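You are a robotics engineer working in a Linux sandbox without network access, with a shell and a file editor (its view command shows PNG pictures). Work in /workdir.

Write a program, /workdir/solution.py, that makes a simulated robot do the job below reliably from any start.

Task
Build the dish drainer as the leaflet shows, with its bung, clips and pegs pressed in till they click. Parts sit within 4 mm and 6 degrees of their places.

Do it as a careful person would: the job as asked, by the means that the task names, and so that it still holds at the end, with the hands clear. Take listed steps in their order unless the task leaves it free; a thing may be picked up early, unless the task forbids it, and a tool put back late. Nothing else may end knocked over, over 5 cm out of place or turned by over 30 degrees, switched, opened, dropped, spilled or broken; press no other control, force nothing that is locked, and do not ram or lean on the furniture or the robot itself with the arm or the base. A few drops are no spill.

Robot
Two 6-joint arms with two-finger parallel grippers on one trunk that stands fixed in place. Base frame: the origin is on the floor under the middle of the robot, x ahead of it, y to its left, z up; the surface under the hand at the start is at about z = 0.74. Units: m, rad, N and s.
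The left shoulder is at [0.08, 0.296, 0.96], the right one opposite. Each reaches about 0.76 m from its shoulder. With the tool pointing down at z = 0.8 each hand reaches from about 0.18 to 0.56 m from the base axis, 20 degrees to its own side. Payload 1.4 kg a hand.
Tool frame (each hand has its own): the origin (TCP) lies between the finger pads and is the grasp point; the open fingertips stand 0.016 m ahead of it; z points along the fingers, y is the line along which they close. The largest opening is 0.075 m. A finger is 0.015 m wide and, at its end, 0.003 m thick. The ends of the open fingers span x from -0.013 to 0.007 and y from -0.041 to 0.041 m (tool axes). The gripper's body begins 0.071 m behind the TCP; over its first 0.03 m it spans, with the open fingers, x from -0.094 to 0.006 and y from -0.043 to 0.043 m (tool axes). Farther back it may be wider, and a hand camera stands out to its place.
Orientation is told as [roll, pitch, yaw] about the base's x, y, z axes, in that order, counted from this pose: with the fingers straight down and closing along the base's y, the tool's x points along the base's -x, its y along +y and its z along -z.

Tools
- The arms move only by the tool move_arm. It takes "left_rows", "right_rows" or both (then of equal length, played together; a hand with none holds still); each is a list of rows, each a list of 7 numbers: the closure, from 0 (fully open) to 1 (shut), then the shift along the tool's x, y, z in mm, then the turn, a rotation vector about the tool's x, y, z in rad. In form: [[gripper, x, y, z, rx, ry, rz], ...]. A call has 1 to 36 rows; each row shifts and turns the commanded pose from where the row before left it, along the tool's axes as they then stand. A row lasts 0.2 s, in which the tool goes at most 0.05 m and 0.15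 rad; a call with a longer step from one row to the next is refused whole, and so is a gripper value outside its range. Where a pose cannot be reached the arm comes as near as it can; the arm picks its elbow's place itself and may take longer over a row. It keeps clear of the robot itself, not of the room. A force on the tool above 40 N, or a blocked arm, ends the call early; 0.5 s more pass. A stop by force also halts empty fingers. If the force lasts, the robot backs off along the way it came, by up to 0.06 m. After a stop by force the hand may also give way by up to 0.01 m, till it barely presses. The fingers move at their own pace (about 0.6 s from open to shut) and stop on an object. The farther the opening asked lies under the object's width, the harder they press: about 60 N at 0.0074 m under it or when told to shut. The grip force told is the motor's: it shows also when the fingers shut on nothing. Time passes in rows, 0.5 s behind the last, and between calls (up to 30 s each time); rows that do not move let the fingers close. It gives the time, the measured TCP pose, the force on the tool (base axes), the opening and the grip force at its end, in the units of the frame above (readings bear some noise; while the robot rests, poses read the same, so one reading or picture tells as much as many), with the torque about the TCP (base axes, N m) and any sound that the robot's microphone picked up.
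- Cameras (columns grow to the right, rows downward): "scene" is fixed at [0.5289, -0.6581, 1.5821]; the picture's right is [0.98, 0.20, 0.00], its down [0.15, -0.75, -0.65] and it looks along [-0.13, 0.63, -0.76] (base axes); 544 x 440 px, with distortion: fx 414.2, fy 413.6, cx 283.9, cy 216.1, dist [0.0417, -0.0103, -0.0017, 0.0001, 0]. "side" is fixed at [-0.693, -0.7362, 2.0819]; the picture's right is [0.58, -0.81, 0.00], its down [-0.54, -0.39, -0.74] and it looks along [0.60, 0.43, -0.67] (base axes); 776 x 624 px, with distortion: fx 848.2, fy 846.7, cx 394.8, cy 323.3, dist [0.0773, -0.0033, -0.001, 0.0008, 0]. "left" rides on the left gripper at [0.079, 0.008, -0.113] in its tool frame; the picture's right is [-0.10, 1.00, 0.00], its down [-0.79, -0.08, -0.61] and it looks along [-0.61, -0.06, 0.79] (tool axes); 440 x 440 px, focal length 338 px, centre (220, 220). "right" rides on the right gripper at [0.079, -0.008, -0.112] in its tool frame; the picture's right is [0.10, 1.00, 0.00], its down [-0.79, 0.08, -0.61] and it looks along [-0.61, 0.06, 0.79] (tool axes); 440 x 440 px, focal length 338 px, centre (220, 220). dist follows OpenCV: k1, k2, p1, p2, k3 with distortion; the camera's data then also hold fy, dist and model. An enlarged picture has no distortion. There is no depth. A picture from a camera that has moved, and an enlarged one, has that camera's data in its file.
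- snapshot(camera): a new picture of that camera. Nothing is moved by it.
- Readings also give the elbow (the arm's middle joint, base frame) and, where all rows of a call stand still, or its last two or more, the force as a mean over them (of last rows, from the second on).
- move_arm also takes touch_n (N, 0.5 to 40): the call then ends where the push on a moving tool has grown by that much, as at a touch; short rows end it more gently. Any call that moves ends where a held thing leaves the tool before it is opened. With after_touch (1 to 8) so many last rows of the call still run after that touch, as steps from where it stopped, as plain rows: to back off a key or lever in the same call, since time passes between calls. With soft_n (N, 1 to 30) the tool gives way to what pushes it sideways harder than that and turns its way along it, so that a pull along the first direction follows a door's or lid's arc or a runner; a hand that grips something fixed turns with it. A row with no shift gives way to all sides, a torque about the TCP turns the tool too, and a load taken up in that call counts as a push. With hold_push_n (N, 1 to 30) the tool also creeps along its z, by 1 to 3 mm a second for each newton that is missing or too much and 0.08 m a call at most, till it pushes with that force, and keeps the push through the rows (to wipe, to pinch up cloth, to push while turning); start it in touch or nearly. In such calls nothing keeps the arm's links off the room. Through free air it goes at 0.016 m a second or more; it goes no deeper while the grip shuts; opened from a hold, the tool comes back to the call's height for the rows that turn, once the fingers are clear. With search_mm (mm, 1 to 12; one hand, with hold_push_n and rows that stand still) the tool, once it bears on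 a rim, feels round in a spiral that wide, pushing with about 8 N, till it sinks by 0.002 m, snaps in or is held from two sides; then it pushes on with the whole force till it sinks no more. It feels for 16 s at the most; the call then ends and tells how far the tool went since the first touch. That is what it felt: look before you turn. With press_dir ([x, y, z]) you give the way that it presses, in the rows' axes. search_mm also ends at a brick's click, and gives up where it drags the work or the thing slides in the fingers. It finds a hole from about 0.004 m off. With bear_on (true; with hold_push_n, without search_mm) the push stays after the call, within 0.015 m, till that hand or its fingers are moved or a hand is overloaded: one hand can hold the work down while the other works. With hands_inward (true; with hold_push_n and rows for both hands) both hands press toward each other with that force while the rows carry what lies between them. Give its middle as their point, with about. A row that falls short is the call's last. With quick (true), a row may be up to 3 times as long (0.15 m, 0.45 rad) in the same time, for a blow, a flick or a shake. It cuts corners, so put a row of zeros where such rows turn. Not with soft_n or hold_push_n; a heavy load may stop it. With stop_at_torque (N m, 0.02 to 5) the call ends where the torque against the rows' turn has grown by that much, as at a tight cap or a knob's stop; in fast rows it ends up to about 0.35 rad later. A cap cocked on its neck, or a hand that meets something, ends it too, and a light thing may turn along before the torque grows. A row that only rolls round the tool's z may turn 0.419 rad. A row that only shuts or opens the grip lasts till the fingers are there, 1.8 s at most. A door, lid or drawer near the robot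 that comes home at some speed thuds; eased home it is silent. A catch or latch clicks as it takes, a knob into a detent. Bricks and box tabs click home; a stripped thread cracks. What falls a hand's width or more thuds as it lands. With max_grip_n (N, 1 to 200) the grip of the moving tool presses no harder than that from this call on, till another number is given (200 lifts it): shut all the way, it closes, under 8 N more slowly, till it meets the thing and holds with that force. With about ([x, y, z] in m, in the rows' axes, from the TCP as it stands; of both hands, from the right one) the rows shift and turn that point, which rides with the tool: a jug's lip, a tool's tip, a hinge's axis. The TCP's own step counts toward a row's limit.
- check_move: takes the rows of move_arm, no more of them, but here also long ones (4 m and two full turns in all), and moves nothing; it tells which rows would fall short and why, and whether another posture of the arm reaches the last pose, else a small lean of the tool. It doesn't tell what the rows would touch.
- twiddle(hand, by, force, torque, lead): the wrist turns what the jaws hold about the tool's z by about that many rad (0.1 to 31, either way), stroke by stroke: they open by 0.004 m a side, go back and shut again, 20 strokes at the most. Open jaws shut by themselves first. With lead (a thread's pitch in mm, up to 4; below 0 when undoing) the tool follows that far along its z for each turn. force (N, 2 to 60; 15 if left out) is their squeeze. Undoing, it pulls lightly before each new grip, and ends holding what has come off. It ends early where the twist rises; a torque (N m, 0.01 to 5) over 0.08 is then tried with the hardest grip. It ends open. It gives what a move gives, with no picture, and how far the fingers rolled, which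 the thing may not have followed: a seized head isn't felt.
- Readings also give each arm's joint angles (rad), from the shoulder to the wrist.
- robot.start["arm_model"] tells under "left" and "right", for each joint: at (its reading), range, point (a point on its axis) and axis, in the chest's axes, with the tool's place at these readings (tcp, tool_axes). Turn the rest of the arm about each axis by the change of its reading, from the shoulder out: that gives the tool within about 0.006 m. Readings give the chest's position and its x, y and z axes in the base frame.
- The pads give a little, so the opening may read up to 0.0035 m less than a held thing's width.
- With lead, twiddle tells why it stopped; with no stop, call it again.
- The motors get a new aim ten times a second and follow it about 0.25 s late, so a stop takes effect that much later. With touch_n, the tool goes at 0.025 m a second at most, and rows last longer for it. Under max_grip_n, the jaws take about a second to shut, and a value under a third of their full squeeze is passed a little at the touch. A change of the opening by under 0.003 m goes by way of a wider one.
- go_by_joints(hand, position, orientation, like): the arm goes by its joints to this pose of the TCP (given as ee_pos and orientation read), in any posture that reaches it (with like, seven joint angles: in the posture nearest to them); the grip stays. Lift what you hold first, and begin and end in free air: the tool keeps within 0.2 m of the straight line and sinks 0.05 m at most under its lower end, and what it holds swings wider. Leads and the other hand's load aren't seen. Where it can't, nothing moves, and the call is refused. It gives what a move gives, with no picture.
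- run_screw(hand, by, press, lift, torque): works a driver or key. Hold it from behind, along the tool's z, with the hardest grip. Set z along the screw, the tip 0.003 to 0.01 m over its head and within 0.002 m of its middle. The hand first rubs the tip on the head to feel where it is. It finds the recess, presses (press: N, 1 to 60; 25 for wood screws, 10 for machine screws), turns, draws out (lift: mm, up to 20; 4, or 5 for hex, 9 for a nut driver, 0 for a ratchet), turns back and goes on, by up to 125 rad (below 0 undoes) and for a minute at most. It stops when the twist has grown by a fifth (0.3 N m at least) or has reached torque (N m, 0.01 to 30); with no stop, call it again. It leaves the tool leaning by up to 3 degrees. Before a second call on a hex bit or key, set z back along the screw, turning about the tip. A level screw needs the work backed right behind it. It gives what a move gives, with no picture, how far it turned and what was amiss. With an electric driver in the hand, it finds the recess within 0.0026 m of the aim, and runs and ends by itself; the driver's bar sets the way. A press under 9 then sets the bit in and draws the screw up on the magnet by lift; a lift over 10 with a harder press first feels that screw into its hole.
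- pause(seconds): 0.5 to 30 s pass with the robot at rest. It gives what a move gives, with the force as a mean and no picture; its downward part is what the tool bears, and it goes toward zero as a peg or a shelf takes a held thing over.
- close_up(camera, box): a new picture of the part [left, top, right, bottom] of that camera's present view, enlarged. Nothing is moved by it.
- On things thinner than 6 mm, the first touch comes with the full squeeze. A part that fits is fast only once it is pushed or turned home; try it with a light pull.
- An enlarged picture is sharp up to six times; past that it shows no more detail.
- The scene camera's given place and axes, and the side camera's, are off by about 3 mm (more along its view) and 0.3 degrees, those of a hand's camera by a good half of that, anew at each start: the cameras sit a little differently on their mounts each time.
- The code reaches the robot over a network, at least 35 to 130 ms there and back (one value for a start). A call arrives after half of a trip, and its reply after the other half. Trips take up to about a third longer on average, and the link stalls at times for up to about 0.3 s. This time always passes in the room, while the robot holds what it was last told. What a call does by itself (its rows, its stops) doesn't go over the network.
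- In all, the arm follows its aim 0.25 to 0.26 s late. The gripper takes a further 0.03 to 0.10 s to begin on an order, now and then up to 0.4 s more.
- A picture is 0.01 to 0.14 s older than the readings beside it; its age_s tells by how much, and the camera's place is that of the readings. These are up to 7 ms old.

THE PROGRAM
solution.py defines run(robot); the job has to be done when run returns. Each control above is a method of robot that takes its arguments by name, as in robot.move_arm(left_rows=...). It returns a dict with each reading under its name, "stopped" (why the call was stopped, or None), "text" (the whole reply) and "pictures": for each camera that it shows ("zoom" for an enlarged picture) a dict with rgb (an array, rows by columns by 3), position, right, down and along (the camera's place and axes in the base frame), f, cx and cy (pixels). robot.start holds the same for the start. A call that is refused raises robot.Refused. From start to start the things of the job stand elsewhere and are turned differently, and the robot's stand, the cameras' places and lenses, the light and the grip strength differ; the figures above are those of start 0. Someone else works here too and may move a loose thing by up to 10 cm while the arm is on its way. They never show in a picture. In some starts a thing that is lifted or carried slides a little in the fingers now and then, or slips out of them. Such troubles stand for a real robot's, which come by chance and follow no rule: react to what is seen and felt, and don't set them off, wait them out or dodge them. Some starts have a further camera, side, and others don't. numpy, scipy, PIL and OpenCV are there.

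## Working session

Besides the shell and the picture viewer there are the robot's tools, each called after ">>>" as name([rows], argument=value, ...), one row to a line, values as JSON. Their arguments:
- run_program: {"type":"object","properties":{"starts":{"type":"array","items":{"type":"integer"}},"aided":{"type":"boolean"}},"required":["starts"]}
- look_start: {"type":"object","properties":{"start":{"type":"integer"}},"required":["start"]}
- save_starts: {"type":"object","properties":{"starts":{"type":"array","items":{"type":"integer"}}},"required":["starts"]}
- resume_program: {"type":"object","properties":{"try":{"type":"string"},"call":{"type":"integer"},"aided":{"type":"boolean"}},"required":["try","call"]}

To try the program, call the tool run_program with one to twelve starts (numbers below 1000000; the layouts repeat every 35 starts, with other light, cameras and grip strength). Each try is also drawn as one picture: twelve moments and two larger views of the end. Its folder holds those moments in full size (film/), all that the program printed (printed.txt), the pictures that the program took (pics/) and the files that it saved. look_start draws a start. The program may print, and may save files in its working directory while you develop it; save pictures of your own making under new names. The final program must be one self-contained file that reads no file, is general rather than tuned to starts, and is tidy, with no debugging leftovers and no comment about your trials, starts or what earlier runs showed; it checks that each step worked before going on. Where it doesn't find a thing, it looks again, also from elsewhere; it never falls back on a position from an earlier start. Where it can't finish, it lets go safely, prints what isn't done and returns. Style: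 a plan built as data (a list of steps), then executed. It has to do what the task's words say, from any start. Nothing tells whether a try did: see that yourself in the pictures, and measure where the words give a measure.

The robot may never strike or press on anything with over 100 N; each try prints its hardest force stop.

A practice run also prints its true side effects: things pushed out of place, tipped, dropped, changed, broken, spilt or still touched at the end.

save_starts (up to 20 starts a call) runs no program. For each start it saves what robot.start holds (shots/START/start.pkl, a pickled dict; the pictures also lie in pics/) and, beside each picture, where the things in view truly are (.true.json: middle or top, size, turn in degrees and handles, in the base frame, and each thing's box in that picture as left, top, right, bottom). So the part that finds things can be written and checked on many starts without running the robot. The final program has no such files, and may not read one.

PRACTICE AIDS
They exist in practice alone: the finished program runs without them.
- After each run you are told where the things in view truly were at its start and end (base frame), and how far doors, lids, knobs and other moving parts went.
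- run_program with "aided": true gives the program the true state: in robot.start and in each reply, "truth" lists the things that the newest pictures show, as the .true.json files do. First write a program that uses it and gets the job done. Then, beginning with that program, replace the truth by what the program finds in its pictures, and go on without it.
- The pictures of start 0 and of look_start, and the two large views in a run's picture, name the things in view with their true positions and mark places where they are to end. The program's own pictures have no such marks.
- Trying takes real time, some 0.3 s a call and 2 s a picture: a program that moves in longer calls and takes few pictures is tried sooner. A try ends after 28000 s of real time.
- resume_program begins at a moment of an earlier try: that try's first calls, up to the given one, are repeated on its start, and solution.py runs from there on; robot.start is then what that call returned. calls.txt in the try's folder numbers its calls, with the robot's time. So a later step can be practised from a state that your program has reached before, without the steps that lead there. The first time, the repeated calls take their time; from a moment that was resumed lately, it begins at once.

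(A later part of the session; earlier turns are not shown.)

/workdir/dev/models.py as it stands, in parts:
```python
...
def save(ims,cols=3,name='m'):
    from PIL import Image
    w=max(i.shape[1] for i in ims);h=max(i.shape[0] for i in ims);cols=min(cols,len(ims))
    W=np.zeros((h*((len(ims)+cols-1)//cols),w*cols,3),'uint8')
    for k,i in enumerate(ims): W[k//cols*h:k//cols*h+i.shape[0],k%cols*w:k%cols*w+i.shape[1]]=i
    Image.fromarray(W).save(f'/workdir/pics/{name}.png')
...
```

View /workdir/pics/m.png

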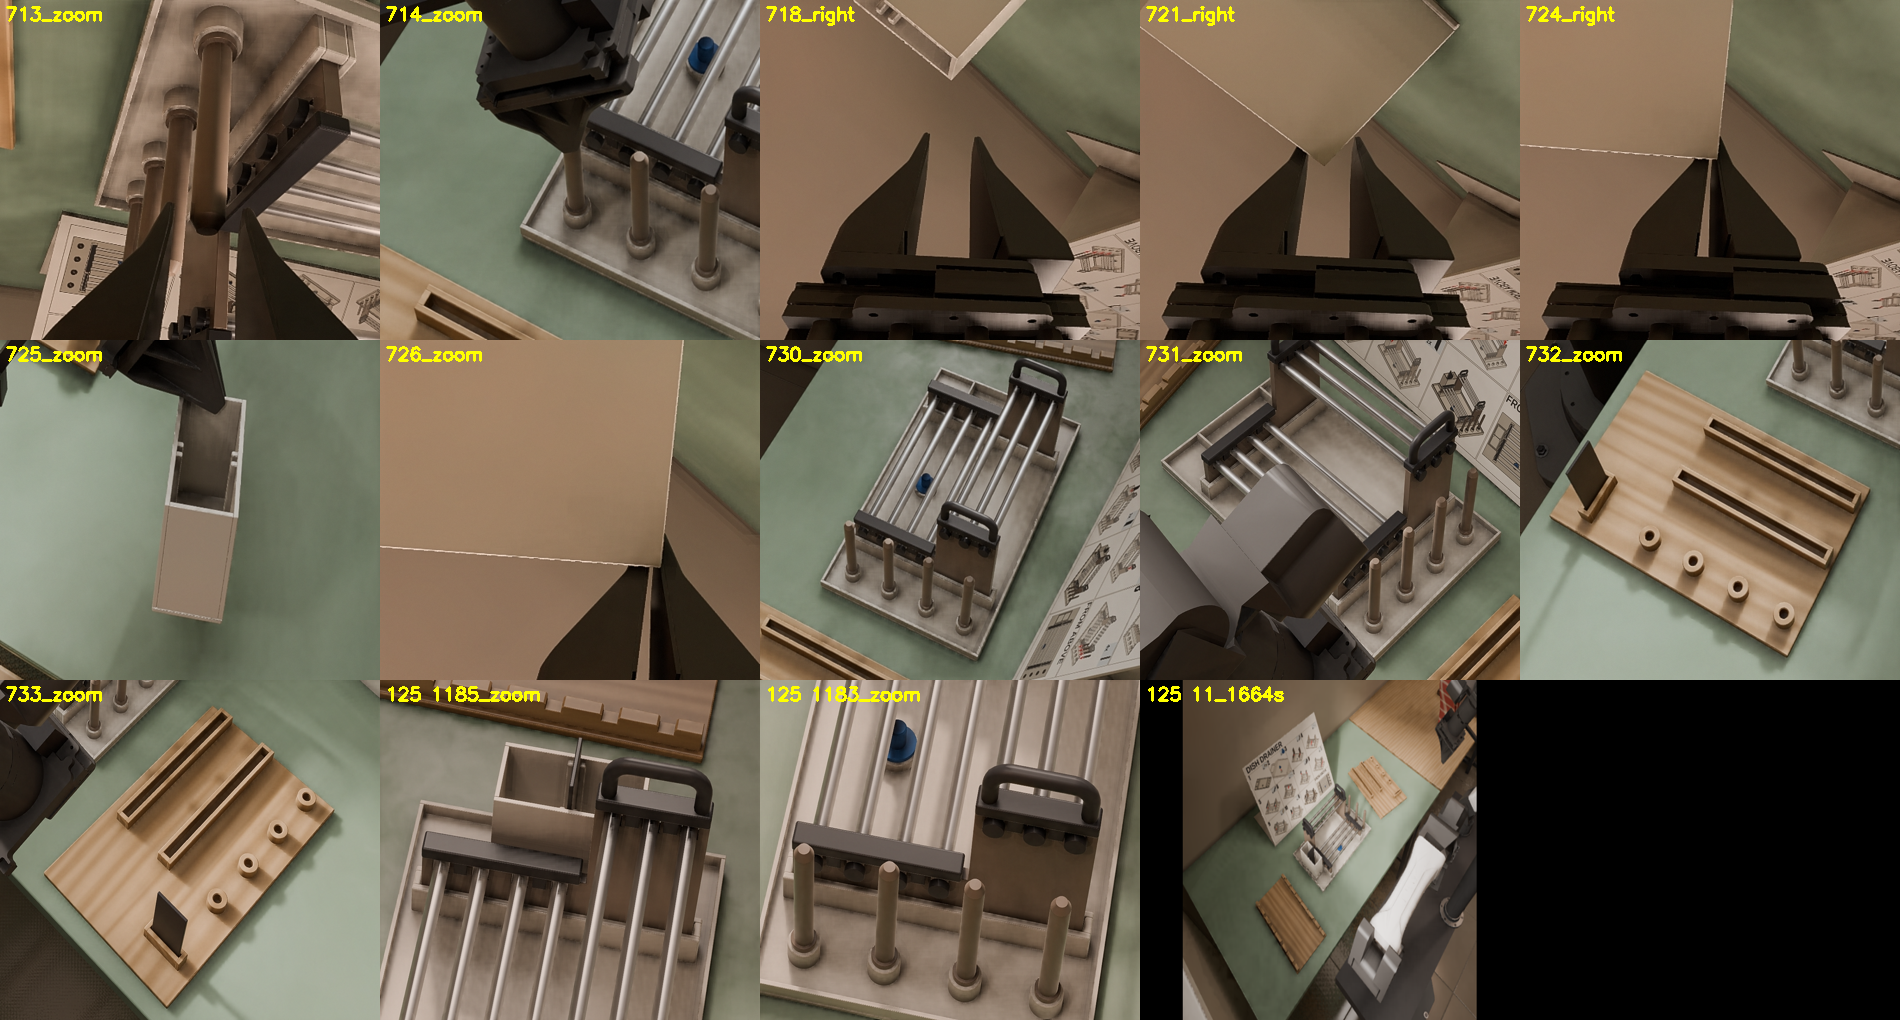

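```bash
cd /workdir; python - <<'EOF'
import glob,json,numpy as np,cv2
from PIL import Image
def pics(n): return [f for f in sorted(glob.glob('runs/048_start%d/pics/*.png'%n),key=lambda f:int(f.split('/')[-1].split('_')[0])) if not f.split('/')[-1].startswith('000')]
rows=[]
for n,c in ((33,259),(122,110),(122,494),(134,251)):
    calls=[int(l.split()[0]) for l in open('runs/048_start%d/calls.txt'%n) if 'close_up' in l or 'snapshot' in l]; p=pics(n)
    k=sum(x<c for x in calls); print(n,len(calls),len(p),k)
    row=[]
    for i in (k-3,k-2,k-1,k,k+1,k+3):
        t=np.array(Image.open(p[i]).convert('RGB').resize((330,300))); cv2.putText(t,'%d call %d'%(n,calls[i]),(5,20),0,.6,(255,255,0),2); row.append(t)
    rows.append(np.hstack(row))
Image.fromarray(np.vstack(rows)).save('pics/m.png')
EOF
cat runs/048_start122/printed.txt; sed -n 100,114p runs/048_start122/calls.txt | tr '\n' ';'
```

```text
33 378 378 143
122 381 381 61
122 381 381 231
134 407 407 137
While fitting a side: something is in the right arm's way.
While fitting a rod: the rod is not in its seat.
While fitting a rod: the left arm was stopped on its way.
The dish drainer is built.
100 154.1 s close_up;101 154.8 s close_up;102 157.5 s move_arm;103 169.7 s move_arm;104 169.7 s snapshot;105 170.4 s close_up;106 171.6 s close_up;107 174.3 s move_arm;108 184.2 s move_arm;109 186.2 s move_arm;110 187.0 s go_by_joints;111 188.4 s move_arm;112 192.0 s move_arm;113 192.1 s close_up;114 192.2 s close_up;
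```

View /workdir/pics/m.png

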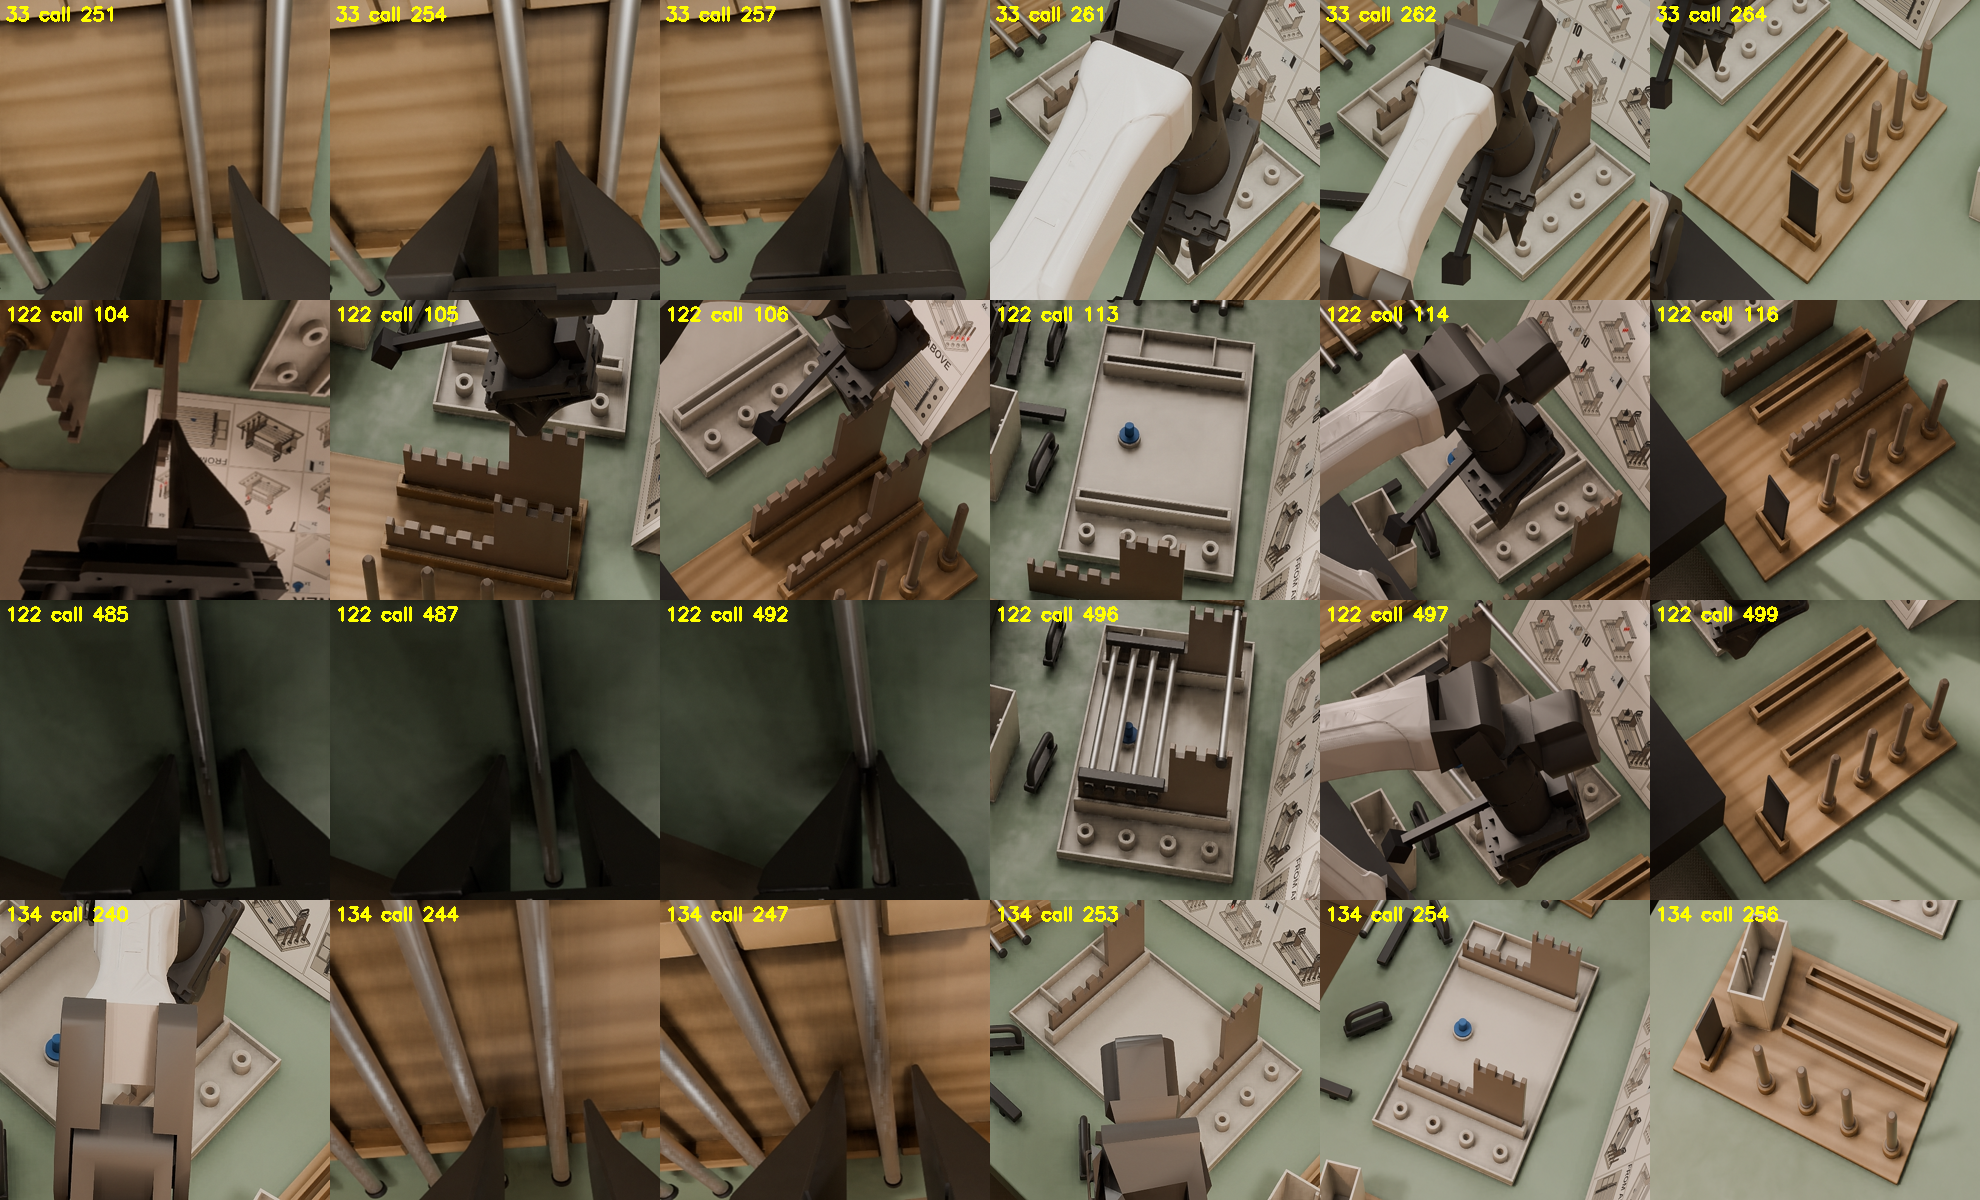

